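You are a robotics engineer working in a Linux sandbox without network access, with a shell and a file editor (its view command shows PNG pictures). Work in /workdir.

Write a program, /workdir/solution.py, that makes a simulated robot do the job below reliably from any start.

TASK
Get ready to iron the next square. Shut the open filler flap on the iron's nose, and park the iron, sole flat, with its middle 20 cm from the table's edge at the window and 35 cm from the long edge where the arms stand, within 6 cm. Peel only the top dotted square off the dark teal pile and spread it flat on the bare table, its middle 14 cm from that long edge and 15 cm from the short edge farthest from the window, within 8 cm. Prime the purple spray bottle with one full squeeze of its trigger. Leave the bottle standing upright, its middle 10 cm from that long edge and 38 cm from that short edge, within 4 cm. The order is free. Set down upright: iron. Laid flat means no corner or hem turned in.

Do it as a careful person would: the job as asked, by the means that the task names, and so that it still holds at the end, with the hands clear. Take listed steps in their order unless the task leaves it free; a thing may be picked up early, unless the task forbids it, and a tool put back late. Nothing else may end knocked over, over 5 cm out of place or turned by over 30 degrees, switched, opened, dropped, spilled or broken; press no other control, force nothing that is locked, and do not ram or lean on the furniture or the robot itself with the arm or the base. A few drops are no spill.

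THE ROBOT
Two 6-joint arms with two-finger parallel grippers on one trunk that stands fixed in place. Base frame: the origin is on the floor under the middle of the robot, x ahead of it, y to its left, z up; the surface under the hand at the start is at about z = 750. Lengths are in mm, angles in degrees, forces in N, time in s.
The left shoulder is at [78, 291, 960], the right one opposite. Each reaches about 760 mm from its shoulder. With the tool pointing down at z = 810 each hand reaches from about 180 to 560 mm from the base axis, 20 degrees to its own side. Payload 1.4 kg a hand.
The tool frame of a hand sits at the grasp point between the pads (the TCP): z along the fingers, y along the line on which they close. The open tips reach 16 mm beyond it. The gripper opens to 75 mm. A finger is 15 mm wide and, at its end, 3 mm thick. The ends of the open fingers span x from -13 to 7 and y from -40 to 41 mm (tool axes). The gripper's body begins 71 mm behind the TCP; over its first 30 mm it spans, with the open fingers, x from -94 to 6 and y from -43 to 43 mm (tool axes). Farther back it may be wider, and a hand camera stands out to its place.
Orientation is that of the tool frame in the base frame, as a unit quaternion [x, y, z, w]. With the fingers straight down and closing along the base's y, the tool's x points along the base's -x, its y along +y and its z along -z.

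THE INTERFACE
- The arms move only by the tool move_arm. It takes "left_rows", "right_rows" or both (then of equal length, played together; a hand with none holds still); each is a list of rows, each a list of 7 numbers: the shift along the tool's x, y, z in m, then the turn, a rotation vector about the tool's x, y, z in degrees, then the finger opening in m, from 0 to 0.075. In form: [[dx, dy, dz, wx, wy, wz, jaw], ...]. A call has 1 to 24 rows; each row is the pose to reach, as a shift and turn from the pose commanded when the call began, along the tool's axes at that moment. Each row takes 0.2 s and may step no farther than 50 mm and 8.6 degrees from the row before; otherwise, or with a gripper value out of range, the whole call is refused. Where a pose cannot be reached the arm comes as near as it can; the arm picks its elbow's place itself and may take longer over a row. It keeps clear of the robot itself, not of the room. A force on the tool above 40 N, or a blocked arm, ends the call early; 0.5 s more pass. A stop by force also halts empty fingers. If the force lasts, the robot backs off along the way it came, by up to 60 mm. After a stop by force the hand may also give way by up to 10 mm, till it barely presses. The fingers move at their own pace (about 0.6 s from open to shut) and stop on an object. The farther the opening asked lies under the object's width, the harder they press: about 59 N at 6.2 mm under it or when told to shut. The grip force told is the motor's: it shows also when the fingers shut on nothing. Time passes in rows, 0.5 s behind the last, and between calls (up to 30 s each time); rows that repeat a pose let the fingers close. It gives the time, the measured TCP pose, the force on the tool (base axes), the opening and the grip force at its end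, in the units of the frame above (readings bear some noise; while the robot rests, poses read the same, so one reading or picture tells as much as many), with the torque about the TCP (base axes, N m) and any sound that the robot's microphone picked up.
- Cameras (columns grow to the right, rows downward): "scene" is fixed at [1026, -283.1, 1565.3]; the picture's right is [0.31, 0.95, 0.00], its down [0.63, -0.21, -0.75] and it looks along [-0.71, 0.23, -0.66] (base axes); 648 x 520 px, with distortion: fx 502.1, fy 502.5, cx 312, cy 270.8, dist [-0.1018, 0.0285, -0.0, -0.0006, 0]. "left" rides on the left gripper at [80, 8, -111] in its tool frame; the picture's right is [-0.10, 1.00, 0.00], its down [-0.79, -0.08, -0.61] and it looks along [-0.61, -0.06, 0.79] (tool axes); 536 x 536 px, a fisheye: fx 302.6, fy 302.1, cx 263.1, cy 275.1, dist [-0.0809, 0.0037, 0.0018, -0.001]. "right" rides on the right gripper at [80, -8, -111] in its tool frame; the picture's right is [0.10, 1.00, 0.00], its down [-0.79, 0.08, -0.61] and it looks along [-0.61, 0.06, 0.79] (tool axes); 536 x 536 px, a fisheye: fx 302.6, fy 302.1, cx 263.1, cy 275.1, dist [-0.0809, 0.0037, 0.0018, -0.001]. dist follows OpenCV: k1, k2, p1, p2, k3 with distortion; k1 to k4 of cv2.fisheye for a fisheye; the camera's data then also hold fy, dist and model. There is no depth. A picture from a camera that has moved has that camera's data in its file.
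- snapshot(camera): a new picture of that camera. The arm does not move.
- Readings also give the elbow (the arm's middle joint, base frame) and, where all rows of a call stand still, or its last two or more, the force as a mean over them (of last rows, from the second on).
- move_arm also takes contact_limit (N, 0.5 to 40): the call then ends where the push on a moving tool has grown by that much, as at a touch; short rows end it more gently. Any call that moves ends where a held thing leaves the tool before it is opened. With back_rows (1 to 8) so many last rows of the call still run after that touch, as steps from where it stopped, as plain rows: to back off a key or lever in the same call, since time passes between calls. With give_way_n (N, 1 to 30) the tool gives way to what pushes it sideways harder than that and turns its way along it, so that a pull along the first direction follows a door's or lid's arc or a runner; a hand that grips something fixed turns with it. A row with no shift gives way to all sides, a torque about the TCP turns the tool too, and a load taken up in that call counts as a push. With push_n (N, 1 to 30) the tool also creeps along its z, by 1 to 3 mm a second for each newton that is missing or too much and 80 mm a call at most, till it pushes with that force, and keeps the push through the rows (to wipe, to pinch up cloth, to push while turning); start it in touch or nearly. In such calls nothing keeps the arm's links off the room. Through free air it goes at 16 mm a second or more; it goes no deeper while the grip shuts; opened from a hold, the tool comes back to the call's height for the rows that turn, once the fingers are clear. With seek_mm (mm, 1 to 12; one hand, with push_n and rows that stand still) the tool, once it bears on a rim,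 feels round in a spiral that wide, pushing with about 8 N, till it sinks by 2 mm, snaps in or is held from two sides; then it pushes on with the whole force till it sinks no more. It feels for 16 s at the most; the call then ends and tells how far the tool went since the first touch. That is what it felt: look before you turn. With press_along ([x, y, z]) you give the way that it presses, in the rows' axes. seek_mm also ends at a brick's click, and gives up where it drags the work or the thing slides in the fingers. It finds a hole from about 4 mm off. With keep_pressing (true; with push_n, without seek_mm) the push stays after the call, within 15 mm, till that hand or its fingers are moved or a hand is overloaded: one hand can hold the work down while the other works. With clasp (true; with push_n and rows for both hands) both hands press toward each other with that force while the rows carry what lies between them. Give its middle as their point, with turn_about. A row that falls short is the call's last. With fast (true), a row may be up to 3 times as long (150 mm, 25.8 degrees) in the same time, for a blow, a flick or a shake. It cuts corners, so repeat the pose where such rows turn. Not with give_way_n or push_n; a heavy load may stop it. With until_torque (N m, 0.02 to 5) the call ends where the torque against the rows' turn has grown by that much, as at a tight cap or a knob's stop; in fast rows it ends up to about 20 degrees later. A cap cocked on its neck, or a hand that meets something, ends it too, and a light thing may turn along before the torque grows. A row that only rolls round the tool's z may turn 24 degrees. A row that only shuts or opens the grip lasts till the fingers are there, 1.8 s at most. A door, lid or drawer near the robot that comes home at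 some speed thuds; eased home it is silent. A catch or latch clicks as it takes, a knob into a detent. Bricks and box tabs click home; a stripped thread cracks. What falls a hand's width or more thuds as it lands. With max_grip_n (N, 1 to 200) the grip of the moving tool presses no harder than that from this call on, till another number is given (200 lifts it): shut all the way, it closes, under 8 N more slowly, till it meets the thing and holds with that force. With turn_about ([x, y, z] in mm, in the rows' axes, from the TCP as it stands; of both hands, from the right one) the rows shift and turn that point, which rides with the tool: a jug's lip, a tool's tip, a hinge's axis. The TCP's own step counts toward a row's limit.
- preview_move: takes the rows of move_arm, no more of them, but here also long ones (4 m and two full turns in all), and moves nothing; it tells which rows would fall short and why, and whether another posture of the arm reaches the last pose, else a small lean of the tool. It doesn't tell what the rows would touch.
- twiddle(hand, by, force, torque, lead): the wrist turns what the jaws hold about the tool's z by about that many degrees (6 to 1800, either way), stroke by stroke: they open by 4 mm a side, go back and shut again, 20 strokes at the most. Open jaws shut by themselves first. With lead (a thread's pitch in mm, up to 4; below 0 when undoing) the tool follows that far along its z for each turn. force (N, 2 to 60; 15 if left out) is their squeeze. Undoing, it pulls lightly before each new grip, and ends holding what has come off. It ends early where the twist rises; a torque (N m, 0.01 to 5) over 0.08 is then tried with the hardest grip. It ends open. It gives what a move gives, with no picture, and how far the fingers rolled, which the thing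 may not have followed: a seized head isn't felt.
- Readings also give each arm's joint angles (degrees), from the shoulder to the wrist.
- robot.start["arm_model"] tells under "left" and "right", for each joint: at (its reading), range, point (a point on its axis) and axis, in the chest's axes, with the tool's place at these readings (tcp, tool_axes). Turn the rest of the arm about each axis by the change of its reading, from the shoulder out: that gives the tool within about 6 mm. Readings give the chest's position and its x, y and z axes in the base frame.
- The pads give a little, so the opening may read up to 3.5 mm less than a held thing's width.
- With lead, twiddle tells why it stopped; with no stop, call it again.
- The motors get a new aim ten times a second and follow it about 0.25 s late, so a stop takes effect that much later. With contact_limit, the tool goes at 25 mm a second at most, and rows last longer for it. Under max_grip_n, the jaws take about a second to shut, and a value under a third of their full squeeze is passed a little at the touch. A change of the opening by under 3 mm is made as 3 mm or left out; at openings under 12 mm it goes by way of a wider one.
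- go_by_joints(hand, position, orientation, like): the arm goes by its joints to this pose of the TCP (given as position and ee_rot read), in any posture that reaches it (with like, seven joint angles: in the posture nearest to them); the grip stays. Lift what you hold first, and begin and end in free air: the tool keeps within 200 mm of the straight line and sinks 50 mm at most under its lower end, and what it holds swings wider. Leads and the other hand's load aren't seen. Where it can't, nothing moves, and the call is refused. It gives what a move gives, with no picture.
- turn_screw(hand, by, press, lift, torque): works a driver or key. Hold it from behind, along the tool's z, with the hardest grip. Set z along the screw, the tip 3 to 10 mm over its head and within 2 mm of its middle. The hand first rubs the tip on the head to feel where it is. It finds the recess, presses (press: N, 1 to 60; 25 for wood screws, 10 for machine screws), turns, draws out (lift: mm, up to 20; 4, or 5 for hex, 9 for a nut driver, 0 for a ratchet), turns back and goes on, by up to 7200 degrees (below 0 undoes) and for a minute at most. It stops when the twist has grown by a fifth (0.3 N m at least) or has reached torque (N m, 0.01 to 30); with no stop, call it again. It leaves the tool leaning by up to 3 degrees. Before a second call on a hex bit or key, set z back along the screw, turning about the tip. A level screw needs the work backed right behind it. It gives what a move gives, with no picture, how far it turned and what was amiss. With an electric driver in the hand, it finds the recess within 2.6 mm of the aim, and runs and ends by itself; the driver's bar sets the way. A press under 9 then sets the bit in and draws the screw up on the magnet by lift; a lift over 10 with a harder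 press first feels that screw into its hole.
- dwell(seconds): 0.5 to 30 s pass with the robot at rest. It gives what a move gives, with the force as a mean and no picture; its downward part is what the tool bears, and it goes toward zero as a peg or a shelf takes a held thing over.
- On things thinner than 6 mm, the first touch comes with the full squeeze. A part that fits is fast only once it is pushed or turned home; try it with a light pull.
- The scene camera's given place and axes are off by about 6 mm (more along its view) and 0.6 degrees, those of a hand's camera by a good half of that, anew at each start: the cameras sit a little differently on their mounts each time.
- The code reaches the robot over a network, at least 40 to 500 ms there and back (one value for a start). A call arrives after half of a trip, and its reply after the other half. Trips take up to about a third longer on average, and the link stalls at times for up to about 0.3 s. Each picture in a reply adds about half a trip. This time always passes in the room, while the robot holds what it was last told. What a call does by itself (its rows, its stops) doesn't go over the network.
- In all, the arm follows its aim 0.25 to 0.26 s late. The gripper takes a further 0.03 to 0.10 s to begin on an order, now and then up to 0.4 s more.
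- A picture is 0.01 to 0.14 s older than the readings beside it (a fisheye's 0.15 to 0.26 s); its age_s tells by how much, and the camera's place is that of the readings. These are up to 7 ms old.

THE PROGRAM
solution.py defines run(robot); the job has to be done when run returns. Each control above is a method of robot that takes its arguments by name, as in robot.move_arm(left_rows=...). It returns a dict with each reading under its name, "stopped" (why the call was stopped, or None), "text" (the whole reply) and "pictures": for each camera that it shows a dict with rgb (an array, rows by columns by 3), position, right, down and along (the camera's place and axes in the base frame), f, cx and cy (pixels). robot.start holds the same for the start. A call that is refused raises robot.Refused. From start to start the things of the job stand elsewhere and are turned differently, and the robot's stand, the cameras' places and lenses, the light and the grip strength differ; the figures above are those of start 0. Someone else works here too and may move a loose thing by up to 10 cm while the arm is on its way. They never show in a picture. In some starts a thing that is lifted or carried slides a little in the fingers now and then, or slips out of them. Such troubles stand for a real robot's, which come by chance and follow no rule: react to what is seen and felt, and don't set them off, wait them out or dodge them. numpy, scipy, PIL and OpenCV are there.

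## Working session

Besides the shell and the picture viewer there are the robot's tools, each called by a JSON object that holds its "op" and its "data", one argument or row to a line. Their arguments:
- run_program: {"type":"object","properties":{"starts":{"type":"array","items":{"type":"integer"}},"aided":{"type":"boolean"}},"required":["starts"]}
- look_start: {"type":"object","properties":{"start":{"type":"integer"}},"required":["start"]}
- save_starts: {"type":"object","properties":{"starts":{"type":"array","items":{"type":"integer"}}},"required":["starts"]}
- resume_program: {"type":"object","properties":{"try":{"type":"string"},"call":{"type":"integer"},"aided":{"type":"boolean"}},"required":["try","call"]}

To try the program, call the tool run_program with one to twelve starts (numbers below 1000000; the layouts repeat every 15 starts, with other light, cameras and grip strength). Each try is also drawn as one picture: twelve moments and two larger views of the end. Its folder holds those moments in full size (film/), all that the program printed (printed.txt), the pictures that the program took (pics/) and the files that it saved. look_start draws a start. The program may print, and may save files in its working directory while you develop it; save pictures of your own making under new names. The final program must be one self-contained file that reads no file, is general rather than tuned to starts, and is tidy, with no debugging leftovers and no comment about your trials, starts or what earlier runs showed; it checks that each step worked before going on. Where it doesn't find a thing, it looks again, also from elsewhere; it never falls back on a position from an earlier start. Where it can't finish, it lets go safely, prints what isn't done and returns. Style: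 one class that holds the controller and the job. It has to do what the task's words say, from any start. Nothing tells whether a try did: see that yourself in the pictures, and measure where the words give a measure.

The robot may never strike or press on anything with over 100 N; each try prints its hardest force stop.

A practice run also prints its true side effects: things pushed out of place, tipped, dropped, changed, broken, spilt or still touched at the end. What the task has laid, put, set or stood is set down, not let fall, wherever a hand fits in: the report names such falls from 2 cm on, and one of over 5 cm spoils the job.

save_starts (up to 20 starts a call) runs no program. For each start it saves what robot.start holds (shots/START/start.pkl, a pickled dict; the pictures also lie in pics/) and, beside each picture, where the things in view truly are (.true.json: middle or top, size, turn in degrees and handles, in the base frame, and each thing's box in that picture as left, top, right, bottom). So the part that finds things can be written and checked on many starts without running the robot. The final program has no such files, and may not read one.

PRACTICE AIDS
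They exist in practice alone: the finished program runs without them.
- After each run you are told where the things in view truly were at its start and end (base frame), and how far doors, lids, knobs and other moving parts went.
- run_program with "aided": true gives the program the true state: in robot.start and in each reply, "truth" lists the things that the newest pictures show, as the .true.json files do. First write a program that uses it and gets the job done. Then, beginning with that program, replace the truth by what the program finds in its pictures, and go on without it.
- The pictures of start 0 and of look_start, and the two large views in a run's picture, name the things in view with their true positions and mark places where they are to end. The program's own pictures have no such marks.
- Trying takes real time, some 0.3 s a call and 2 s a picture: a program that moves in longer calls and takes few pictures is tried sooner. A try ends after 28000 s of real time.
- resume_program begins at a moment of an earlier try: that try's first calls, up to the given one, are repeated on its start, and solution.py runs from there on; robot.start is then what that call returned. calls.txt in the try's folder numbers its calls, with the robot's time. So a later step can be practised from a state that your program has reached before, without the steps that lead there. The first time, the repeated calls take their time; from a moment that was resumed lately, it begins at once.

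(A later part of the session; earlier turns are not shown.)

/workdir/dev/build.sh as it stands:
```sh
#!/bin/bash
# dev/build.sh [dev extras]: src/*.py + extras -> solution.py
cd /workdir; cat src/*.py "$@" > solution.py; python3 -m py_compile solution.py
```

```bash
cd /workdir; sed -n 420,800p solution.py
```

```text
    kinds = sorted({kind for _, kind in shape})
    score = area = 0.0
    for view in views:
        pixels = np.clip(project(view, world), -2000, 2000)
        low = np.maximum(pixels.min(0).astype(int), 0)
        high = np.minimum(pixels.max(0).astype(int) + 2, view.rgb.shape[1::-1])
        if (high <= low).any():
            continue
        window = np.s_[low[1]:high[1], low[0]:high[0]]
        parts = np.split(np.round(16 * (pixels - low)).astype(np.int32), ends)
        labels = np.zeros((high - low)[::-1], np.uint8)
        distance = np.minimum.reduceat(np.linalg.norm(world - view.place, axis=1), np.r_[0, ends])
        distance -= [100 * (kind == "mark") for _, kind in shape]
        for k in np.argsort(-distance):
            cv2.fillConvexPoly(labels, cv2.convexHull(parts[k]), kinds.index(shape[k][1]) + 1, shift=4)
        score += sum(view.fits[kind][window][labels == k + 1].sum() for k, kind in enumerate(kinds))
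        area += view.clear[window][labels > 0].sum()
    return float(score), area


def fit_pose(views, shape, guesses, step, rounds=120, free=(0, 1, 3)):
    """The pose of a shape that fits best near any of the guesses, of which the free numbers
    may change."""
    ways = np.eye(4)[list(free)]
    simplex = step * (np.eye(len(ways) + 1, len(ways), -1) - 1 / (len(ways) + 1))

    def fit(guess):
        best = minimize(lambda change: -shape_fit(views, shape, guess + change @ ways)[0], simplex[0],
                        method="Nelder-Mead",
                        options=dict(initial_simplex=simplex, xatol=0.15, fatol=np.inf, maxfev=rounds))
        return best.fun, guess + best.x @ ways

    _, pose = min((fit(guess) for guess in guesses if guess is not None), key=lambda found: found[0])
    return np.r_[pose[:3], wrap(pose[3])]


class IroningJob:
    """The controller of both arms, and the job that they do."""

    def __init__(self, robot):
        self.robot = robot
        self.troubles = (RuntimeError, ValueError, IndexError, cv2.error, robot.Refused)
        self.reading = robot.start
        self.arms = {hand: self.read_arm(hand) for hand in HANDS}
        self.white = {}
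        self.scene_error = np.zeros(6)
        self.clicks = 0
        self.slid_pixels = dict(SLID_PIXELS)
        self.flap_shut = self.primed = False
        self.map = self.table = self.blanket = None
        self.iron = self.bottle = self.square = self.cloths = None
        for hand in HANDS:
            self.take_stock(hand, turned=True)

    # ------------------------------------------------------------ the arms

    def read_arm(self, hand):
        start = self.robot.start
        model = start["arm_model"][hand]
        chest, origin = np.array(start["chest axes"]), np.array(start["chest position"])
        axes = np.array(model["axis"])[JOINTS] @ chest
        return SimpleNamespace(
            zero=np.array(model["at"])[JOINTS], limits=np.array(model["range"])[JOINTS],
            points=np.array(model["point"])[JOINTS] @ chest + origin,
            axes=axes / np.linalg.norm(axes, axis=1, keepdims=True),
            tcp=np.array(model["tcp"]) @ chest + origin,
            tool=Rotation.from_matrix((np.array(model["tool_axes"]) @ chest).T).as_matrix(),
            errors=np.zeros(18), spread=np.diag(ARM_SPREAD ** 2), jaw=OPEN)

    def joints(self, hand):
        return np.array(self.reading[hand + "_joint angles"])[JOINTS]

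    def read_pose(self, hand):
        return (np.array(self.reading[hand + "_position"], float),
                Rotation.from_quat(self.reading[hand + "_ee_rot"]).as_matrix())

    def width(self, hand):
        return self.reading[hand + "_grip_width"]

    def chain(self, hand, angles):
        """The TCP, the tool's axes, and each joint's axis and point at these angles."""
        arm = self.arms[hand]
        turn, shift, axes, points = np.eye(3), np.zeros(3), [], []
        for axis, point, change in zip(arm.axes, arm.points, np.radians(angles - arm.zero)):
            axes.append(turn @ axis)
            points.append(turn @ point + shift)
            step = spin(axis * change)
            shift, turn = shift + turn @ (point - step @ point), turn @ step
        return turn @ arm.tcp + shift, turn @ arm.tool, np.array(axes), np.array(points)

    def solve(self, hand, pose, angles, margin=0.0):
        """The joint angles that truly bring the tool to a pose, and by how much they miss it."""
        arm, wanted = self.arms[hand], tool_axes(pose)
        for _ in range(40):
            tcp, tool, axes, points = self.chain(hand, angles + np.degrees(arm.errors[:6]))
            miss = np.r_[pose[:3] - tcp, 200 * spin_vector(wanted @ tool.T)]
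            if np.abs(miss).max() < 0.2:
                break
            slope = np.r_[np.cross(axes, tcp - points).T, 200 * axes.T]
            step = np.degrees(np.linalg.solve(slope.T @ slope + 25 * np.eye(6), slope.T @ miss))
            angles = np.clip(angles + step * min(1, 20 / np.abs(step).max()),
                             arm.limits[:, 0] + margin, arm.limits[:, 1] - margin)
        return angles, np.linalg.norm(miss)

    def reaches(self, hand, *poses, margin=3.0):
        """Whether the arm can go through these poses, clear of its joints' ends."""
        angles = self.arms[hand].zero * [0, 1, 1, 1, 1, 0]
        for pose in poses:
            angles, miss = self.solve(hand, np.asarray(pose, float), angles, margin)
            if miss > 1:
                return False
        return True

    def error_terms(self, hand, angles, camera=None):
        """How the arm's errors turn and shift the tool, or the camera at that place."""
        tcp, tool, axes, points = self.chain(hand, angles)
        terms = np.zeros((6, 18))
        terms[:, :6] = np.r_[axes.T, np.cross(axes, tcp - points).T]
        terms[:, 6:9], terms[3:, 9:12] = turn_terms(np.eye(3), tcp - points[0]), np.eye(3)
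        if camera is not None:
            terms[:, 12:15], terms[3:, 15:] = turn_terms(tool, tcp - camera), tool
        return terms

    def give(self, hand, force):
        """How far beyond a touch the soft arm has to be sent for its fingertips to press so."""
        tcp, tool, axes, points = self.chain(hand, self.joints(hand))
        levers = np.cross(axes, tcp + tool @ FINGER_TIP - points)
        return np.r_[levers.T @ (levers @ force / STIFFNESS) / 1000, 0, 0]

    def true_pose(self, hand):
        """Where the hand is, from its reading and the arm's errors."""
        place, axes = self.read_pose(hand)
        error = self.error_terms(hand, self.joints(hand)) @ self.arms[hand].errors
        axes = spin(error[:3]) @ axes
        return np.r_[place + error[3:], wrap(bearing(axes[:, 1]) - 90),
                     np.degrees(np.arctan2(-axes[2, 0], -axes[2, 2]))]

    def as_read(self, hand, pose, angles):
        """What the arm will read when it truly is at this pose."""
        error = self.error_terms(hand, angles) @ self.arms[hand].errors
        return pose[:3] - error[3:], spin(error[:3]).T @ tool_axes(pose)

    def take_stock(self, hand, turned=False):
        """Lets the next move begin where the hand is, rather than where it was sent."""
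        arm = self.arms[hand]
        arm.pose, arm.aim = self.true_pose(hand), self.read_pose(hand)
        middle = bearing(arm.pose[:3] - arm.points[0])
        arm.pose[3] = middle + wrap(arm.pose[3] - middle)
        if turned:
            arm.sent = arm.aim[1]

    def send(self, hand, aims, jaws, **options):
        """Plays rows through these aims; returns whether all of them ran."""
        arm = self.arms[hand]
        for first in range(0, len(aims), 24):
            (place, axes), batch = arm.aim, aims[first:first + 24]
            turns = [arm.sent.T @ spin_vector(to @ axes.T) for _, to in batch]
            rows = [np.r_[arm.sent.T @ (to - place) / 1000, np.degrees(turn), jaw / 1000].tolist()
                    for (to, _), turn, jaw in zip(batch, turns, jaws[first:])]
            self.reading = self.robot.move_arm(**{hand + "_rows": rows}, **options)
            self.clicks += "click" in self.reading["text"]
            short = "out of reach" in self.reading["text"]
            if short or self.reading["stopped"]:
                self.take_stock(hand, turned=short or np.linalg.norm(turns[-1]) > 0.03)
                return False
            arm.aim, arm.sent = batch[-1], arm.sent @ spin(turns[-1])
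        return True

    def move(self, hand, *poses, jaw=None, speed=200.0, rest=1, **options):
        """Moves along straight lines through the poses; returns whether the hand got there."""
        arm, angles = self.arms[hand], self.joints(hand)
        aims, at = [arm.aim], arm.pose
        for pose in np.array(poses or [at], float):
            count = max(np.linalg.norm((pose - at)[:3]) / (0.2 * speed),
                        np.linalg.norm((pose - at)[3:]) / min(7.5, 0.07 * speed), 1)
            for part in np.linspace(at, pose, int(np.ceil(count)) + 1)[1:]:
                angles, _ = self.solve(hand, part, angles)
                (place, axes), (to, to_axes) = aims[-1], self.as_read(hand, part, angles)
                turn = spin_vector(to_axes @ axes.T)
                pieces = 1 + int(max(np.linalg.norm(to - place) / 49, np.linalg.norm(turn) / 0.147))
                aims += [(place + (to - place) * k / pieces, spin(turn * k / pieces) @ axes)
                         for k in range(1, pieces + 1)]
            at = pose
        arm.pose, arm.jaw = at, arm.jaw if jaw is None else jaw
        aims = aims[1:] + aims[-1:] * rest
        return self.send(hand, aims, [arm.jaw] * len(aims), **options)

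    def go(self, hand, *poses, within=8.0, **options):
        """A move through free air that makes up for the soft joints at its end, and keeps that
        up for the next move; anything that stops it is an error."""
        goal = np.array(poses[-1], float)
        for _ in range(4):
            if not self.move(hand, *poses, **options):
                raise RuntimeError(f"the {hand} hand was held up: {self.reading['stopped'] or 'out of reach'}")
            miss = self.true_pose(hand) - goal
            miss[3] = wrap(miss[3])
            if np.linalg.norm(miss[:3]) < within and np.abs(miss[3:]).max() < max(within / 2, 1.5):
                break
            poses = [self.arms[hand].pose - miss]
        self.take_stock(hand)

    def back_off(self, hand, pose):
        """Leaves a touch, where the arm has been sent deeper than it stands."""
        self.take_stock(hand)
        self.move(hand, pose, speed=100)
        self.take_stock(hand)
        self.go(hand, pose)

    def grip(self, hand, jaw, **options):
        """Opens or shuts the fingers where the hand stands; returns their width."""
        arm = self.arms[hand]
        arm.jaw = jaw
        self.send(hand, [arm.aim] * 2, [jaw] * 2, **options)
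        return self.width(hand)

    # ------------------------------------------------------------ seeing

    def picture(self, camera):
        """A new picture with its camera, placed as well as is known so far."""
        data = self.robot.snapshot(camera=camera)["pictures"][camera]
        view = SimpleNamespace(
            camera=camera, rgb=np.asarray(data["rgb"]), read_place=np.array(data["position"], float),
            read_axes=Rotation.from_matrix(np.c_[data["right"], data["down"], data["along"]]).as_matrix(),
            focal=np.array([data["f"], data.get("fy", data["f"])]), centre=np.array([data["cx"], data["cy"]]),
            dist=np.r_[data.get("dist", []), np.zeros(5)], fisheye=data.get("model") == "fisheye")
        if camera == "scene":
            view.pivot = view.read_place
            set_error(view, self.scene_error)
        else:
            view.pivot, view.tool = self.read_pose(camera)
            view.terms = self.error_terms(camera, self.joints(camera), view.read_place)
            set_error(view, view.terms @ self.arms[camera].errors)
        if camera not in self.white:
            self.white[camera] = table_white(view)
        read_colours(view, self.white[camera], self.arms_in(view))
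        return view

    def arms_in(self, view):
        """The pixels that the arms may cover; a camera's own hand is told by its darkness."""
        covered = np.zeros(view.rgb.shape[:2], bool)
        ball = rings((30, 30, -42), (52, 52, 0), (30, 30, 42))
        for hand in HANDS:
            if hand != view.camera:
                tcp, _, _, points = self.chain(hand, self.joints(hand))
                links = np.r_[points[[1, 2, 3, 5]], [(tcp + points[5]) / 2]]
                for one, other in zip(links, links[1:]):
                    if min((one - view.place) @ view.axes[:, 2], (other - view.place) @ view.axes[:, 2]) > 60:
                        covered |= hull_mask(view, np.r_[one + ball, other + ball])
        return covered

    def hide_things(self, view):
        """Marks where the iron and the bottle hide the table's plane."""
        for pose, shape in ((self.iron, IRON + OPEN_FLAP), (self.bottle, BOTTLE)):
            if pose is not None:
                hidden = hull_mask(view, placed(pose, np.concatenate([points for points, _ in shape])))
                view.flat &= ~grown(hidden, 15)
                view.teal[grown(hidden, 7) & (view.teal < 0)] = 0

    def learn(self, hand, terms, spread, change, left):
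        """Updates an arm's errors from a finding on terms @ errors: how far it moved from what
        was expected, and what is left of its spread."""
        arm = self.arms[hand]
        gain = arm.spread @ terms.T @ np.linalg.inv(spread)
        arm.errors = arm.errors + gain @ change
        arm.spread = arm.spread - gain @ (spread - left) @ gain.T

    def register(self, view, scales=(3, 2, 2, 1.2, 1.2)):
        """Lines a hand camera's view up with the map, and learns from it."""
        arm = self.arms[view.camera]
        expected = view.terms @ arm.errors
        spread = view.terms @ arm.spread @ view.terms.T + np.diag(VIEW_SPREAD ** 2)
        left = line_up([view], expected, spread, self.map, scales)
        self.learn(view.camera, view.terms, spread, view.error - expected, left)

    def look(self, camera):
        """A new picture, lined up with the map."""
        view = self.picture(camera)
        self.hide_things(view)
        if camera != "scene":
            self.register(view)
        return view

    def learn_mount(self, hand, views):
        """Finds how the camera sits on the hand from where it sees the open fingers."""
        view, image = SimpleNamespace(**vars(views[0])), np.median([v.peak for v in views], 0)
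        for side in (-1, 1):
            apex = view.pivot + view.tool @ (FINGER_APEX * [1, side, 1])
            terms, mount = np.zeros((2, 18)), view.terms * (np.arange(18) >= 12)
            set_error(view, np.zeros(6))
            guess, arm = project(view, apex), self.arms[hand]
            for k in range(12, 18):
                set_error(view, mount[:, k] * ARM_SPREAD[k])
                terms[:, k] = (project(view, apex) - guess) / ARM_SPREAD[k]
            found = finger_apex(image, guess)
            spread = terms @ arm.spread @ terms.T + 0.7 ** 2 * np.eye(2)
            if found is not None:
                miss = found - guess - terms @ arm.errors
                if miss @ np.linalg.solve(spread, miss) < 16:
                    self.learn(hand, terms, spread, miss, np.zeros((2, 2)))

    def make_map(self, scene, views):
        """Lines up the first pictures, and finds the arms' errors, the iron and the bottle."""
        for hand in HANDS:
            self.learn_mount(hand, [view for view in views if view.camera == hand])
        everything = [scene] + views
        terms = np.zeros((len(everything), 6, 42))
        terms[0, :, 36:] = np.eye(6)
        for k, view in enumerate(views, 1):
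            first = 18 * HANDS.index(view.camera)
            terms[k, :, first:first + 18] = view.terms
        terms = terms.reshape(-1, 42)
        arms = [self.arms[hand] for hand in HANDS]
        expected = terms @ np.r_[arms[0].errors, arms[1].errors, np.zeros(6)]
        spread = (terms @ block_diag(arms[0].spread, arms[1].spread, np.diag(SCENE_SPREAD ** 2)) @ terms.T
                  + np.diag(np.tile(VIEW_SPREAD, len(everything)) ** 2))
        layers = [from_above(scene)]
        for hand in ("right", "left"):   # the right one sees more edges, which then guide the left
            own = [view for view in views if view.camera == hand]
            search_wrist(own, merged(layers))
            for view in own:
                line_up([view], view.error, np.diag(SEARCH_SPREAD ** 2), merged(layers), (7, 6, 6, 5, 4, 4, 3, 2))
                layers.append(from_above(view))
        self.blanket = blanket_in(merged(layers)[0])
        self.iron, self.bottle = self.find_iron(everything), self.find_bottle(everything)
        for view in everything:
            self.hide_things(view)
        line_up(everything, expected, spread, scales=(7, 7, 6, 5, 4, 4, 3, 3, 2, 2, 1.2, 1.2, 1.2))
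        self.map, self.scene_error = merged([from_above(view) for view in everything]), scene.error
        for view in views:
            self.register(view, (1.2, 1.2))
        self.table, self.blanket = self.find_table(everything), blanket_in(self.map[0])

    def find_table(self, views):
        """The pose of the table's corner between the edge at the arms and the far short edge."""
        def edge(profile):
            """Where the bright table ends, going along a profile, and how clearly."""
            steps = np.nan_to_num(profile[:-4] - profile[4:]).clip(-0.2, 0.2).sum(1)
            return np.argmax(blur(steps, 1.0)) + 2, steps.max()

        best = (-np.inf,)
        xs, ys = np.arange(60, 800, 2.0), np.arange(-100, 800, 2.0)
        plane = np.stack(np.meshgrid(xs, ys, [TABLE_Z], indexing="ij"), -1)[:, :, 0]
        heading = 0.0
        for span in (12.0, 2.0):
            for turn in heading + np.linspace(-span, span, 9):
                points = plane @ about_z(turn).T
                bright = np.array([seen_at(v, v.level * (v.fits["white"] >= 0) + 1, points) - 1 for v in views])
                bright[bright < 0] = np.nan
                near = edge(np.concatenate(bright[:, 170::-1, 100:], 1))
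                side = edge(np.concatenate(bright[:, 80:, 200:], 0).T)
                if near[1] + side[1] > best[0]:
                    best = (near[1] + side[1], turn, xs[170 - near[0]], ys[200 + side[0]])
            heading = best[1]
        return np.r_[about_z(heading) @ [best[2], best[3], TABLE_Z], heading]

    def goal(self, distances):
        """The place on the table at these distances from its two edges."""
        return placed(self.table, [distances[0], -distances[1], 0])

    def find_iron(self, views):
        """The likeliest pose of the iron, a white body of its shape over the blanket, or None."""
        edge = cv2.findContours(self.blanket.astype(np.uint8), cv2.RETR_LIST, cv2.CHAIN_APPROX_NONE)[0][0]
        for view in views:
            behind = cv2.fillPoly(np.zeros_like(view.level), [project(
                view, GRID[edge[:, 0, 1], edge[:, 0, 0]]).astype(np.int32)], 1)
            view.fits["iron"] = np.minimum(view.fits["white"], behind)
        votes = [sum(seen_at(view, view.fits["iron"], GRID + [0, 0, height]) for view in views)
                 for height in (25, 50, 100)]
        guesses = []
        for heading in range(-180, 180, 15):
            score = 0
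            for vote, (points, _) in zip(votes, (IRON[0], IRON[0], IRON[4])):
                cells = (placed([0, 0, 0, heading], points)[:, 1::-1] / CELL + 45).astype(np.int32)
                stamp = cv2.fillConvexPoly(np.zeros((91, 91), np.float32), cv2.convexHull(cells), 1)
                score = score + cv2.filter2D(vote, -1, stamp, borderType=cv2.BORDER_CONSTANT)
            cell = np.unravel_index(np.argmax(score), score.shape)
            guesses.append((score[cell], np.r_[GRID[cell], heading]))
        guesses = [pose for _, pose in sorted(guesses, key=lambda guess: -guess[0])[:4]]
        guesses += [pose + [0, 0, 0, 180] for pose in guesses[:2]]
        shape = IRON if self.flap_shut else IRON + OPEN_FLAP
        pose = fit_pose(views, shape, [fit_pose(views, shape, guesses, 12, 60)], 8)
```

```bash
cd /workdir; sed -n 800,1170p solution.py
```

```text
        pose = fit_pose(views, shape, [fit_pose(views, shape, guesses, 12, 60)], 8)
        pose = fit_pose(views, shape + IRON_MARKS, [pose, self.iron], 5)
        score, area = shape_fit(views, shape, pose)
        return pose if area > 1500 and score > 0.3 * area else None

    def find_bottle(self, views):
        """The likeliest pose of the bottle, an upright purple body, or None. Its height is fitted
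        too, which takes up what is left of the error of a camera close by."""
        votes = sum(np.maximum(seen_at(view, view.fits["purple"], GRID + [0, 0, height]), -0.3)
                    for view in views for height in range(50, 160, 20))
        cell = np.unravel_index(np.argmax(blur(votes, 3)), votes.shape)
        around = [np.r_[GRID[cell][:2] + shift, TABLE_Z, heading]
                  for shift in product(range(-36, 37, 18), repeat=2) for heading in range(-180, 180, 45)]
        guesses = [self.bottle]
        for some in (views, [view for view in views if view.camera == "scene"]):
            around.sort(key=lambda guess: -shape_fit(some, BOTTLE, guess)[0])
            guesses.append(fit_pose(some, BOTTLE, around[:5], 10, 60))
        pose = fit_pose(views, BOTTLE, guesses, 8, 80)
        pose = fit_pose(views, BOTTLE, [pose, pose + [0, 0, 0, 180]], 8, 150, free=range(4))
        pose = fit_pose(views, BOTTLE, [pose], 3, free=range(4))
        score, area = shape_fit(views, BOTTLE, pose)
        return pose if score > max(200, 0.14 * area) and abs(pose[2] - TABLE_Z) < 25 else None

    def find_square(self, views):
        """The pose of the top square, or None. Of the dark teal patches on the bare table it is
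        the one nearest its goal; on the pile, or partly so, its edges nearest the goal tell it."""
        teal = sum(seen_at(view, view.teal, GRID) * (2 if view.camera == "scene" else 1) for view in views)
        goal = self.goal(SQUARE_GOAL)
        self.cloths = sorted((cells | filled(cells) & (np.abs(teal) < 0.1)
                              for cells in patches(opened((teal > 0) & ~self.blanket, 3), 15000)),
                             key=lambda cells: apart(GRID[cells].mean(0), goal))
        if not self.cloths:
            return None
        frame = np.r_[goal, edge_heading(self.cloths[0])]
        cells = (GRID[self.cloths[0]] - goal) @ about_z(frame[3]) * [1, 1, 0]
        low, high = np.percentile(cells, (0.5, 99.5), axis=0)
        half = np.minimum((high - low) / 2, SQUARE_HALF)
        return np.r_[placed(frame, np.where(low + high > 0, low + half, high - half)), frame[3]]

    # ------------------------------------------------------------ getting about

    def travel(self, hand, pose, clear=1015.0):
        """Goes to a pose, crossing the table no lower than a clear height."""
        ends = (self.arms[hand].pose, pose)
        way = [self.within_reach(hand, np.r_[end[:2], clear, end[3], max(end[4], 25)])
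               for end in ends if end[2] < clear - 10]
        self.go(hand, *way, pose, rest=2)

    def within_reach(self, hand, pose):
        """The pose, drawn toward the shoulder as far as the arm needs."""
        inward = self.arms[hand].points[0] - pose[:3]
        nearer = (pose + by * np.r_[unit(inward[:2]), 0, 0, 0] for by in range(0, 200, 15))
        return next((near for near in nearer if self.reaches(hand, near)), pose)

    def wait_aside(self, hand):
        if np.linalg.norm(self.arms[hand].pose - LOOKOUTS[hand][0]) > 30:
            self.travel(hand, LOOKOUTS[hand][0])

    def first_in_reach(self, hand, ways):
        """The first of these lists of poses that the arm can go through."""
        for way in ways:
            if self.reaches(hand, *way):
                return way
        raise RuntimeError(f"out of the {hand} hand's reach")

    def survey(self):
        first = [self.picture(hand) for hand in HANDS]
        views = []
        for hand in HANDS:
            self.go(hand, raised(self.arms[hand].pose, 30) + [0, 0, 0, 0, 12])
            for pose in LOOKOUTS[hand][::-1]:
                self.go(hand, pose, rest=2)
                views.append(self.picture(hand))
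        self.make_map(self.picture("scene"), views + first)
        for hand in HANDS:
            self.take_stock(hand)

    def locate(self, thing, hand):
        """Looks for a thing from where the hand is, then from elsewhere; returns whether it was
        where it was last seen."""
        find, before = getattr(self, "find_" + thing), getattr(self, thing)
        pose = find([self.look(hand), self.look("scene")])
        for lookout in LOOKOUTS[hand]:
            if pose is None:
                self.travel(hand, lookout)
                pose, before = find([self.look(hand), self.look("scene")]), None
        if pose is None:
            raise RuntimeError(f"the {thing} is not to be seen")
        setattr(self, thing, pose)
        return before is not None and apart(pose, before) < 15 and abs(wrap(pose[3] - before[3])) < 10

    def close_in(self, thing, hand, plan, clear):
        """Hovers at the first pose of a plan till a look from there finds the thing unmoved;
        returns the plan for where it stands."""
        if getattr(self, thing) is None:
            self.locate(thing, hand)
        for _ in range(4):
            self.travel(hand, plan()[0], clear)
            if self.locate(thing, hand):
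                return plan()
        raise RuntimeError(f"the {thing} does not stay put")

    def carry(self, thing, hand, widths, hover, grasp, *way):
        """Grasps a thing, carries it low along a way, sets it down at its end and lets go. If it
        slides in the fingers or the hand is held up, it is set down on the way; the next grip
        then puts up with a longer slide."""
        def holding():
            return widths[0] < self.width(hand) < widths[1]

        *way, down, off = way
        self.go(hand, hover, within=3)
        self.go(hand, grasp, speed=60, within=2)
        self.grip(hand, 0)
        taken = self.picture(hand)
        outline = shape_mask(taken, SHAPES[thing], getattr(self, thing))
        stops = [way[0]] * 2 + [stop for one, other in zip(way, way[1:]) for stop in
                                np.linspace(one, other, 2 + int(apart(one, other) / 50))[1:]] + [way[-1]]
        sag = np.zeros(5)
        for stop in stops:
            last = self.true_pose(hand)
            if not (holding() and self.move(hand, stop + sag, speed=70)):
                last = self.true_pose(hand)
            elif changed_pixels(taken, self.picture(hand), outline) > self.slid_pixels[thing]:
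                self.slid_pixels[thing] *= 2
            else:
                sag = self.arms[hand].pose - self.true_pose(hand)
                continue
            down = np.r_[last[:2], down[2], last[3:]]
            break
        if holding():
            self.move(hand, raised(down, -8), speed=40)
        self.grip(hand, OPEN)
        free = self.true_pose(hand)
        self.go(hand, np.r_[free[:2], off[2], free[3:]], speed=80)

    # ------------------------------------------------------------ the iron

    def flap_plan(self):
        spot = flap_point(0, 45)
        return self.first_in_reach("right", (
            [tip_at(placed(self.iron, spot + [0, 0, height]), self.iron[3], pitch) for height in (104, 24, 8)]
            for pitch in range(0, 41, 5)))

    def shut_flap(self):
        """Folds the flap down with the fingertips and presses it till its catch clicks: as steeply
        as they can without sliding off, since the iron slides back easily."""
        if not self.flap_shut:
            hover, level, touch = self.close_in("iron", "right", self.flap_plan, 940)
            clicks = self.clicks
            self.go("right", hover, jaw=9, within=4)
            self.go("right", level, speed=60, within=2.5)
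            give = self.give("right", about_z(self.iron[3]) @ [-0.4, 0, -1])
            self.move("right", touch, speed=40)
            for force in range(5, 24, 3):
                pressed = self.move("right", touch + force * give, speed=30, rest=2)
                if not pressed or self.clicks > clicks or self.true_pose("right")[2] < touch[2] - 22:
                    break
            self.flap_shut = self.clicks > clicks
            self.move("right", touch, speed=80)
            self.go("right", hover, speed=100)
            self.grip("right", OPEN)
        return self.flap_shut

    def iron_plan(self):
        parked = np.r_[self.goal(IRON_GOAL)[:2], self.iron[2], self.table[3]]
        corner = np.r_[min(self.iron[0], parked[0] - 60), parked[1:]]
        stops = [(self.iron, 75), (self.iron, 0), (self.iron, 20), (corner, 20), (parked, 20), (parked, 0),
                 (parked, 75)]
        return self.first_in_reach("right", (
            [np.r_[placed(iron, HANDLE + [0, 0, lift]), iron[3], pitch] for iron, lift in stops]
            for pitch in range(10, 41, 5)))

    def iron_parked(self):
        return self.iron is not None and apart(self.iron, self.goal(IRON_GOAL)) < 32

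    def park_iron(self):
        if not self.iron_parked():
            self.carry("iron", "right", (24, 44), *self.close_in("iron", "right", self.iron_plan, 940))
            self.locate("iron", "right")
        return self.iron_parked()

    # ------------------------------------------------------------ the bottle

    def bottle_plan(self):
        def ways():
            for pitch in (10, 20, 30, 40):
                for heading in sorted((wrap(self.bottle[3] + 35 + turn) - 35 for turn in (0, 180)), key=abs):
                    nozzle = self.table[3] - 8 + wrap(self.bottle[3] - heading)
                    middle = np.r_[self.goal(BOTTLE_GOAL)[:2], self.bottle[2], nozzle]
                    stood = np.r_[placed(middle, -BOTTLE_MIDDLE), nozzle]
                    grasp = np.r_[placed(self.bottle, BOTTLE_HEAD), heading, pitch]
                    down = np.r_[placed(stood, BOTTLE_HEAD), self.table[3] - 8, pitch]
                    yield [raised(grasp, 60), grasp, raised(grasp, 14), raised(down, 14), down, raised(down, 60)]
        return self.first_in_reach("left", ways())

    def bottle_placed(self):
        """Whether the bottle stands at its place, side on to the right hand."""
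        return (self.bottle is not None and abs(wrap(self.bottle[3] - self.table[3] + 8, 180)) < 20
                and apart(placed(self.bottle, BOTTLE_MIDDLE), self.goal(BOTTLE_GOAL)) < 21)

    def place_bottle(self):
        if not self.bottle_placed():
            self.carry("bottle", "left", (18, 30), *self.close_in("bottle", "left", self.bottle_plan, 1015))
            self.locate("bottle", "left")
        return self.bottle_placed()

    def squeeze_plan(self):
        if self.iron is None or apart(self.iron, self.bottle) < 450 or not self.bottle_placed():
            raise RuntimeError("there is no clear way to the trigger")
        heading = wrap(self.bottle[3] + 20, 180) + 70
        squeezes = [drawn_back(np.r_[placed(self.bottle, TRIGGER_GAP), heading, pitch], 2) for pitch in (85, 78)]
        return self.first_in_reach("right", (
            [np.r_[drawn_back(pose, 100)[:2], 950, heading, 45], drawn_back(pose, 45), pose] for pose in squeezes))

    def prime_bottle(self):
        """Squeezes the trigger against the collar, from the side, while the bottle stands."""
        if not self.primed:
            view, before, squeeze = self.close_in("bottle", "right", self.squeeze_plan, 960)
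            clicks = self.clicks
            self.go("right", drawn_back(before, 30), before, within=2)
            self.go("right", squeeze, speed=40, within=2)
            width = self.grip("right", 0)
            self.primed = self.clicks > clicks and width > 20
            self.grip("right", OPEN)
            self.go("right", drawn_back(before, 30), speed=60)
            self.go("right", view)
        return self.primed

    # ------------------------------------------------------------ the square

    def corner_gaps(self):
        """How far the cloth stays from each corner that it would have if it lay flat."""
        cells = GRID[self.cloths[0]][:, :2]
        corners = placed(self.square, CORNERS * (SQUARE_HALF - 10))[:, :2]
        return np.linalg.norm(cells - corners[:, None], axis=-1).min(1)

    def piled(self, within):
        """Whether the top square and the pile together cover less than so many squares' area."""
        return len(self.cloths) == 1 and self.cloths[0].sum() * CELL ** 2 < within * SQUARE_AREA

    def square_placed(self):
        return len(self.cloths) > 1 and apart(self.square, self.goal(SQUARE_GOAL)) < 50

    def square_spread(self):
        area, pile = self.cloths[0].sum(), max(cells.sum() for cells in self.cloths)
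        return self.square_placed() and area > 0.75 * pile and self.corner_gaps().max() < 22

    def square_plan(self, aside=0.0):
        """Pinches near the corner that leads the way to the goal, or that is drawn in, and trails
        the square low, so that the table pulls it flat. The cloth runs a little ahead of the hand;
        on the pile it has farther to go than it seems, since the lower squares stick out."""
        if self.square_placed():
            gaps = self.corner_gaps()
            corner, gap = CORNERS[np.argmax(gaps)], gaps.max()
            shift = gap * unit(about_z(self.square[3]) @ corner)
            spot = placed(self.square, corner * (SQUARE_HALF - PINCH_INSET)) - shift
        else:
            shift = self.goal(np.add(SQUARE_GOAL, (5, -29) if self.piled(1.12) else (20, 2))) - self.square[:3]
            corner = np.where(shift @ about_z(self.square[3]) > 0, 1, -1)
            shift *= max(0.5, 1 - 25 / np.linalg.norm(shift))
            spot = placed(self.square, corner * (SQUARE_HALF - PINCH_INSET - [aside, 0, 0]))
        step = shift * min(25 / np.linalg.norm(shift), 0.2)
        stops = [(spot + [0, 70, 0], 110), (spot, 50), (spot, 14), (spot + step, 30),
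                 (spot + shift - 3 * step, 24), (spot + shift - step, 8), (spot + shift, 4)]
        way = self.first_in_reach("left", (
            [tip_at(point + [0, 0, height], self.table[3] - 20, pitch) for point, height in stops]
            for pitch in sorted(range(-20, 31, 5), key=abs)))
        return way + [corner[1]]

    def pinch(self, touch, jaw):
        """Gathers the cloth, on the pile under a light touch; returns whether one layer is held."""
        on_pile = self.piled(1.35)
        push = 3 if on_pile else 9
        self.go("left", touch, jaw=jaw, speed=80, within=3)
        self.move("left", rest=8, push_n=push)
        self.move("left", jaw=0, rest=6, push_n=push)
        held = self.reading["left_grasp_force"] > 3.5 and 0.4 < self.width("left") < (2.3 if on_pile else 8)
        if not held:
            self.grip("left", jaw)
        self.back_off("left", raised(touch, 22))
        return held

    def smooth_out(self, side):
        """Opens the pinch on the table: one finger holds the cloth, the other strokes its pleat
        out toward the hem at that side."""
        self.move("left", rest=4, push_n=2)
        self.take_stock("left")
        arm, jaws = self.arms["left"], [10, 20, 30, 40, 50, 50]
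        outward = np.r_[side * tool_axes(arm.pose)[:, 1], 0, 0]
        arm.jaw = jaws[-1]
        self.send("left", [self.as_read("left", arm.pose + outward * jaw / 2, self.joints("left"))
                           for jaw in jaws], jaws, push_n=2)
        self.back_off("left", raised(self.true_pose("left"), 45))

    def spread_square(self):
        self.wait_aside("left")
        self.locate("square", "left")
        for aside, jaw in ((0, 30), (-12, 34), (10, 26), (-6, 40), (5, 32), (0, 22)):
            if self.square_spread():
                break
            plan = partial(self.square_plan, aside)
            _, hover, touch, *way, low, last, side = self.close_in("square", "left", plan, 870)
            self.go("left", hover, jaw=jaw)
            if self.pinch(touch, jaw):
                for pose in way:
                    self.go("left", pose, speed=100, within=5)
                self.go("left", low, speed=60, within=4)
                self.move("left", last, speed=40)
                self.smooth_out(side)
                self.wait_aside("left")
                self.locate("square", "left")
        return self.square_spread()

    # ------------------------------------------------------------ the job

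    def let_go(self, hand):
        """Opens the fingers and draws them back from whatever they are at."""
        self.take_stock(hand)
        self.grip(hand, OPEN)
        if self.arms[hand].pose[2] < 1000:
            self.move(hand, drawn_back(self.arms[hand].pose, 70), speed=80)
            self.take_stock(hand)

    def attempt(self, hand, step, tries=3):
        """Repeats a step, with the other hand out of the way, till it is seen to have worked."""
        for _ in range(tries):
            try:
                for other in set(HANDS) - {hand}:
                    self.wait_aside(other)
                if step():
                    return True
            except self.troubles as trouble:
                print(f"{step.__name__}: {trouble}")
                for either in HANDS:
                    self.let_go(either)
        return False

    def look_round(self):
        """Takes the hands away and looks where the iron and the bottle stand now."""
        self.wait_aside("left")
        self.locate("iron", "right")
        self.locate("bottle", "left")
        return True

    def run(self):
        try:
            self.survey()
        except self.troubles as trouble:
            print(f"Nothing is done, as the table could not be looked over: {trouble}")
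            return
        for _ in range(3):
            self.attempt("left", self.place_bottle)
            self.attempt("right", self.shut_flap)
            self.attempt("right", self.park_iron)
            self.attempt("right", self.prime_bottle)
            spread = self.attempt("left", self.spread_square, tries=1)
            self.attempt("left", self.look_round)
            done = {"shut the flap": self.flap_shut, "park the iron": self.iron_parked(),
                    "prime the bottle": self.primed, "place the bottle": self.bottle_placed(),
                    "spread the square": spread}
            if all(done.values()):
                return
        print("Not done:", ", ".join(step for step in done if not done[step]))


def run(robot):
    IroningJob(robot).run()
```

```bash
cd /workdir; sed -i 's/\btrials\b/offsets/g' src/a_head.py; dev/build.sh; sed -n 350,362p solution.py; grep -n "truth\|open(\|pickle\|imwrite" solution.py; md5sum solution.py; mkdir -p dev/src_v4; cp src/*.py dev/src_v4/
```

```text
def search_wrist(views, reference):
    """Tries all likely errors of a wrist's joints, and keeps those that fit its views to a map."""
    offsets = np.radians(list(product(np.arange(-9, 9.1, 1.2), repeat=3)))
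    errors = [offsets @ view.terms[:, 3:6].T for view in views]
    misfit = np.mean([misfits(view, reference, own) for view, own in zip(views, errors)], 0)
    best = np.argmin(misfit + 0.7 * (offsets ** 2).sum(1))
    for view, own in zip(views, errors):
        set_error(view, own[best])


def line_up(views, expected, spread, reference=None, scales=(3, 3, 2, 2, 1.2, 1.2, 1.2)):
bd6d51e266ad62c6c58f1c730c4a67c7  solution.py
```

{"op": "run_program", "data": {
  "starts": [21,26,27,28,30,32,34,37,50,39],
  "aided": false
}}

```text
start 21: the program ran to its end; ended at 202 s after 144 calls; force stops 0; side effects: none; picture: runs/015_start21/film.png
truly, at the start (base frame, mm): iron filler flap middle [396.0, -371.0, 874.0], turned to 78.9 degrees (shut 0.0, open 100.0); iron middle [340.0, -332.0, 812.0], turned 146.0 degrees; white table top [737.0, -25.0, 750.0], turned -90.0 degrees; top dotted square middle [566.0, 207.0, 755.0], its own corners [[428.0, 294.0, 754.0], [460.0, 93.0, 755.0], [700.0, 118.0, 755.0], [679.0, 325.0, 753.0]], 100% lying open; table front corner top [340.0, 450.0, 750.0], turned -90.0 degrees; small spray bottle trigger middle [365.0, 121.0, 930.0], turned to -0.0 degrees (shut 0.0, open 20.0); small spray bottle middle [343.0, 143.0, 862.0], turned 135.0 degrees; iron steam button middle [337.0, -341.0, 867.0], slid to -0.0 (shut 0.0, open 5.0); iron steam knob middle [364.0, -349.0, 866.0], turned to 0.0 degrees (shut 0.0, open 90.0); iron spray button middle [347.0, -327.0, 868.0], slid to -0.0 (shut 0.0, open 5.0); iron heat dial middle [304.0, -307.0, 814.0], turned to 0.0 degrees (shut 0.0, open 270.0); pale napkin middle [416.0, -220.0, 757.0], its own corners [[306.0, -138.0, 755.0], [304.0, -317.0,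 753.0], [534.0, -311.0, 754.0], [508.0, -103.0, 755.0]], 90% lying open; dotted square middle [566.0, 202.0, 752.0], its own corners [[430.0, 293.0, 751.0], [458.0, 79.0, 752.0], [698.0, 110.0, 751.0], [677.0, 324.0, 751.0]], 100% lying open; dotted square middle [565.0, 213.0, 753.0], its own corners [[444.0, 315.0, 752.0], [463.0, 87.0, 754.0], [700.0, 112.0, 753.0], [653.0, 336.0, 752.0]], 100% lying open; dotted square middle [567.0, 205.0, 754.0], its own corners [[430.0, 293.0, 753.0], [460.0, 89.0, 754.0], [701.0, 113.0, 754.0], [678.0, 324.0, 752.0]], 100% lying open; dotted square middle [565.0, 212.0, 752.0], its own corners [[444.0, 316.0, 751.0], [467.0, 81.0, 752.0], [703.0, 112.0, 752.0], [648.0, 339.0, 751.0]], 100% lying open
truly, at the end (base frame, mm): iron filler flap middle [610.0, -446.0, 838.0], turned to -0.0 degrees (shut 0.0, open 100.0); iron middle [542.0, -446.0, 811.0], turned 180.0 degrees; white table top [737.0, -25.0, 750.0], turned -90.0 degrees; top dotted square middle [348.0, 461.0, 751.0], its own corners [[245.0, 574.0, 763.0], [215.0, 383.0, 751.0], [449.0, 338.0, 750.0], [487.0, 543.0, 750.0]], 100% lying open; table front corner top [340.0, 450.0, 750.0], turned -90.0 degrees; small spray bottle trigger middle [322.0, 214.0, 930.0], turned to -0.0 degrees (shut 0.0, open 20.0); small spray bottle middle [293.0, 223.0, 862.0], turned 163.0 degrees; iron steam button middle [545.0, -454.0, 867.0], slid to -0.0 (shut 0.0, open 5.0); iron spray button middle [546.0, -437.0, 867.0], slid to -0.0 (shut 0.0, open 5.0); iron heat dial middle [499.0, -445.0, 814.0], turned to 0.0 degrees (shut 0.0, open 270.0); iron steam knob middle [572.0, -446.0, 865.0], turned to 0.0 degrees (shut 0.0, open 90.0); pale napkin middle [411.0, -220.0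, 756.0], its own corners [[298.0, -126.0, 754.0], [301.0, -331.0, 755.0], [532.0, -312.0, 754.0], [509.0, -103.0, 755.0]], 98% lying open; striped blanket middle [601.0, -306.0, 752.0], its own corners [[239.0, 39.0, 752.0], [274.0, -662.0, 752.0], [951.0, -661.0, 752.0], [936.0, 57.0, 752.0]], 100% lying open; dotted square middle [564.0, 214.0, 754.0], its own corners [[443.0, 315.0, 752.0], [462.0, 89.0, 754.0], [699.0, 113.0, 752.0], [651.0, 337.0, 752.0]], 100% lying open; dotted square middle [564.0, 217.0, 751.0], its own corners [[442.0, 319.0, 750.0], [464.0, 86.0, 751.0], [701.0, 118.0, 751.0], [649.0, 343.0, 750.0]], 100% lying open; dotted square middle [564.0, 213.0, 752.0], its own corners [[442.0, 315.0, 751.0], [465.0, 83.0, 752.0], [702.0, 113.0, 751.0], [646.0, 340.0, 751.0]], 100% lying open
truly, parts that move: iron filler flap turns from 0 (shut) to 100 (open) degrees: 78.9 at the start, -0 to 78.9 on the way, -0 at the end; small spray bottle trigger turns from 0 (shut) to 20 (open) degrees: -0 at the start, -0 to 20 on the way, -0 at the end; iron steam button slides from 0 (shut) to 5 (open) mm: -0 at the start, -0 to -0 on the way, -0 at the end; iron steam knob turns from 0 (shut) to 90 (open) degrees: 0 at the start, 0 to 0 on the way, 0 at the end; iron spray button slides from 0 (shut) to 5 (open) mm: -0 at the start, -0 to -0 on the way, -0 at the end; iron heat dial turns from 0 (shut) to 270 (open) degrees: 0 at the start, 0 to 0 on the way, 0 at the end

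start 26: the program ran to its end; ended at 187 s after 129 calls; force stops 0; side effects: none; picture: runs/015_start26/film.png
truly, at the start (base frame, mm): iron filler flap middle [424.0, -149.0, 874.0], turned to 78.4 degrees (shut 0.0, open 100.0); iron middle [378.0, -200.0, 813.0], turned -132.0 degrees; white table top [737.0, -25.0, 750.0], turned -90.0 degrees; top dotted square middle [566.0, 207.0, 755.0], its own corners [[428.0, 294.0, 754.0], [460.0, 93.0, 755.0], [700.0, 118.0, 755.0], [679.0, 325.0, 753.0]], 100% lying open; table front corner top [340.0, 450.0, 750.0], turned -90.0 degrees; small spray bottle trigger middle [261.0, 131.0, 930.0], turned to -0.0 degrees (shut 0.0, open 20.0); small spray bottle middle [238.0, 152.0, 862.0], turned 137.0 degrees; iron heat dial middle [349.0, -232.0, 815.0], turned to 0.0 degrees (shut 0.0, open 270.0); iron steam button middle [387.0, -203.0, 868.0], slid to -0.0 (shut 0.0, open 5.0); iron spray button middle [374.0, -192.0, 868.0], slid to -0.0 (shut 0.0, open 5.0); iron steam knob middle [398.0, -178.0, 867.0], turned to 0.0 degrees (shut 0.0, open 90.0); pale napkin middle [387.0, -209.0, 754.0], its own corners [[267.0, -112.0, 755.0], [280.0, -318.0, 755.0], [502.0, -309.0, 754.0], [498.0, -99.0, 755.0]], 100% lying open; dotted square middle [565.0, 213.0, 753.0], its own corners [[444.0, 315.0, 752.0], [463.0, 87.0, 754.0], [700.0, 112.0, 753.0], [653.0, 336.0, 752.0]], 100% lying open; dotted square middle [567.0, 205.0, 754.0], its own corners [[430.0, 293.0, 753.0], [460.0, 89.0, 754.0], [701.0, 113.0, 754.0], [678.0, 324.0, 752.0]], 100% lying open; dotted square middle [566.0, 202.0, 752.0], its own corners [[430.0, 293.0, 751.0], [458.0, 79.0, 752.0], [698.0, 110.0, 751.0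], [677.0, 324.0, 751.0]], 100% lying open; dotted square middle [565.0, 212.0, 752.0], its own corners [[444.0, 316.0, 751.0], [467.0, 81.0, 752.0], [703.0, 112.0, 752.0], [648.0, 339.0, 751.0]], 100% lying open
truly, at the end (base frame, mm): iron filler flap middle [608.0, -444.0, 838.0], turned to -0.0 degrees (shut 0.0, open 100.0); iron middle [541.0, -443.0, 811.0], turned 179.0 degrees; white table top [737.0, -25.0, 750.0], turned -90.0 degrees; top dotted square middle [361.0, 475.0, 751.0], its own corners [[238.0, 566.0, 763.0], [243.0, 376.0, 751.0], [483.0, 370.0, 750.0], [486.0, 579.0, 750.0]], 100% lying open; table front corner top [340.0, 450.0, 750.0], turned -90.0 degrees; small spray bottle trigger middle [325.0, 216.0, 930.0], turned to -0.0 degrees (shut 0.0, open 20.0); small spray bottle middle [295.0, 225.0, 862.0], turned 163.0 degrees; iron steam button middle [544.0, -451.0, 867.0], slid to -0.0 (shut 0.0, open 5.0); iron spray button middle [544.0, -434.0, 867.0], slid to -0.0 (shut 0.0, open 5.0); iron heat dial middle [498.0, -442.0, 814.0], turned to 0.0 degrees (shut 0.0, open 270.0); iron steam knob middle [571.0, -443.0, 865.0], turned to 0.0 degrees (shut 0.0, open 90.0); pale napkin middle [387.0, -209.0, 755.0], its own corners [[267.0, -112.0, 755.0], [279.0, -319.0, 755.0], [503.0, -309.0, 754.0], [498.0, -99.0, 755.0]], 100% lying open; striped blanket middle [598.0, -305.0, 752.0], its own corners [[239.0, 52.0, 752.0], [274.0, -666.0, 747.0], [951.0, -661.0, 752.0], [936.0, 57.0, 752.0]], 100% lying open; dotted square middle [564.0, 213.0, 754.0], its own corners [[443.0, 314.0, 752.0], [463.0, 88.0, 754.0], [699.0, 113.0, 753.0], [652.0, 337.0, 752.0]], 100% lying open; dotted square middle [565.0, 216.0, 751.0], its own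 corners [[442.0, 319.0, 750.0], [465.0, 85.0, 751.0], [701.0, 118.0, 751.0], [649.0, 343.0, 750.0]], 100% lying open; dotted square middle [564.0, 212.0, 752.0], its own corners [[442.0, 315.0, 751.0], [466.0, 82.0, 752.0], [702.0, 112.0, 752.0], [646.0, 339.0, 751.0]], 100% lying open
truly, parts that move: iron filler flap turns from 0 (shut) to 100 (open) degrees: 78.4 at the start, -0 to 78.4 on the way, -0 at the end; small spray bottle trigger turns from 0 (shut) to 20 (open) degrees: -0 at the start, -0 to 20 on the way, -0 at the end; iron heat dial turns from 0 (shut) to 270 (open) degrees: 0 at the start, 0 to 0 on the way, 0 at the end; iron steam button slides from 0 (shut) to 5 (open) mm: -0 at the start, -0 to -0 on the way, -0 at the end; iron spray button slides from 0 (shut) to 5 (open) mm: -0 at the start, -0 to -0 on the way, -0 at the end; iron steam knob turns from 0 (shut) to 90 (open) degrees: 0 at the start, 0 to 0 on the way, 0 at the end

start 27: the program ran to its end; ended at 202 s after 126 calls; force stops 0; side effects: none; picture: runs/015_start27/film.png
truly, at the start (base frame, mm): iron filler flap middle [436.0, -195.0, 875.0], turned to 78.7 degrees (shut 0.0, open 100.0); iron middle [379.0, -232.0, 812.0], turned -146.0 degrees; white table top [738.0, 25.0, 750.0], turned -90.0 degrees; top dotted square middle [566.0, 258.0, 755.0], its own corners [[428.0, 344.0, 754.0], [460.0, 143.0, 755.0], [700.0, 168.0, 755.0], [679.0, 375.0, 753.0]], 100% lying open; table front corner top [340.0, 500.0, 750.0], turned -90.0 degrees; small spray bottle trigger middle [338.0, 215.0, 930.0], turned to -0.0 degrees (shut 0.0, open 20.0); small spray bottle middle [369.0, 219.0, 862.0], turned 8.0 degrees; iron steam button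 middle [387.0, -238.0, 868.0], slid to -0.0 (shut 0.0, open 5.0); iron heat dial middle [343.0, -256.0, 814.0], turned to 0.0 degrees (shut 0.0, open 270.0); iron spray button middle [377.0, -224.0, 868.0], slid to -0.0 (shut 0.0, open 5.0); iron steam knob middle [404.0, -216.0, 867.0], turned to 0.0 degrees (shut 0.0, open 90.0); dotted square middle [565.0, 263.0, 753.0], its own corners [[444.0, 365.0, 752.0], [463.0, 137.0, 754.0], [700.0, 162.0, 753.0], [653.0, 386.0, 752.0]], 100% lying open; dotted square middle [567.0, 255.0, 754.0], its own corners [[430.0, 343.0, 753.0], [460.0, 139.0, 754.0], [701.0, 163.0, 754.0], [678.0, 374.0, 752.0]], 100% lying open; dotted square middle [566.0, 252.0, 752.0], its own corners [[429.0, 343.0, 751.0], [458.0, 129.0, 752.0], [698.0, 160.0, 751.0], [677.0, 374.0, 751.0]], 100% lying open; dotted square middle [565.0, 262.0, 752.0], its own corners [[444.0, 366.0, 751.0], [467.0, 132.0, 752.0], [703.0, 162.0, 752.0], [648.0, 389.0, 751.0]], 100% lying open; dotted square middle [567.0, 253.0, 753.0], its own corners [[429.0, 345.0, 751.0], [460.0, 133.0, 753.0], [702.0, 160.0, 753.0], [678.0, 375.0, 751.0]], 100% lying open
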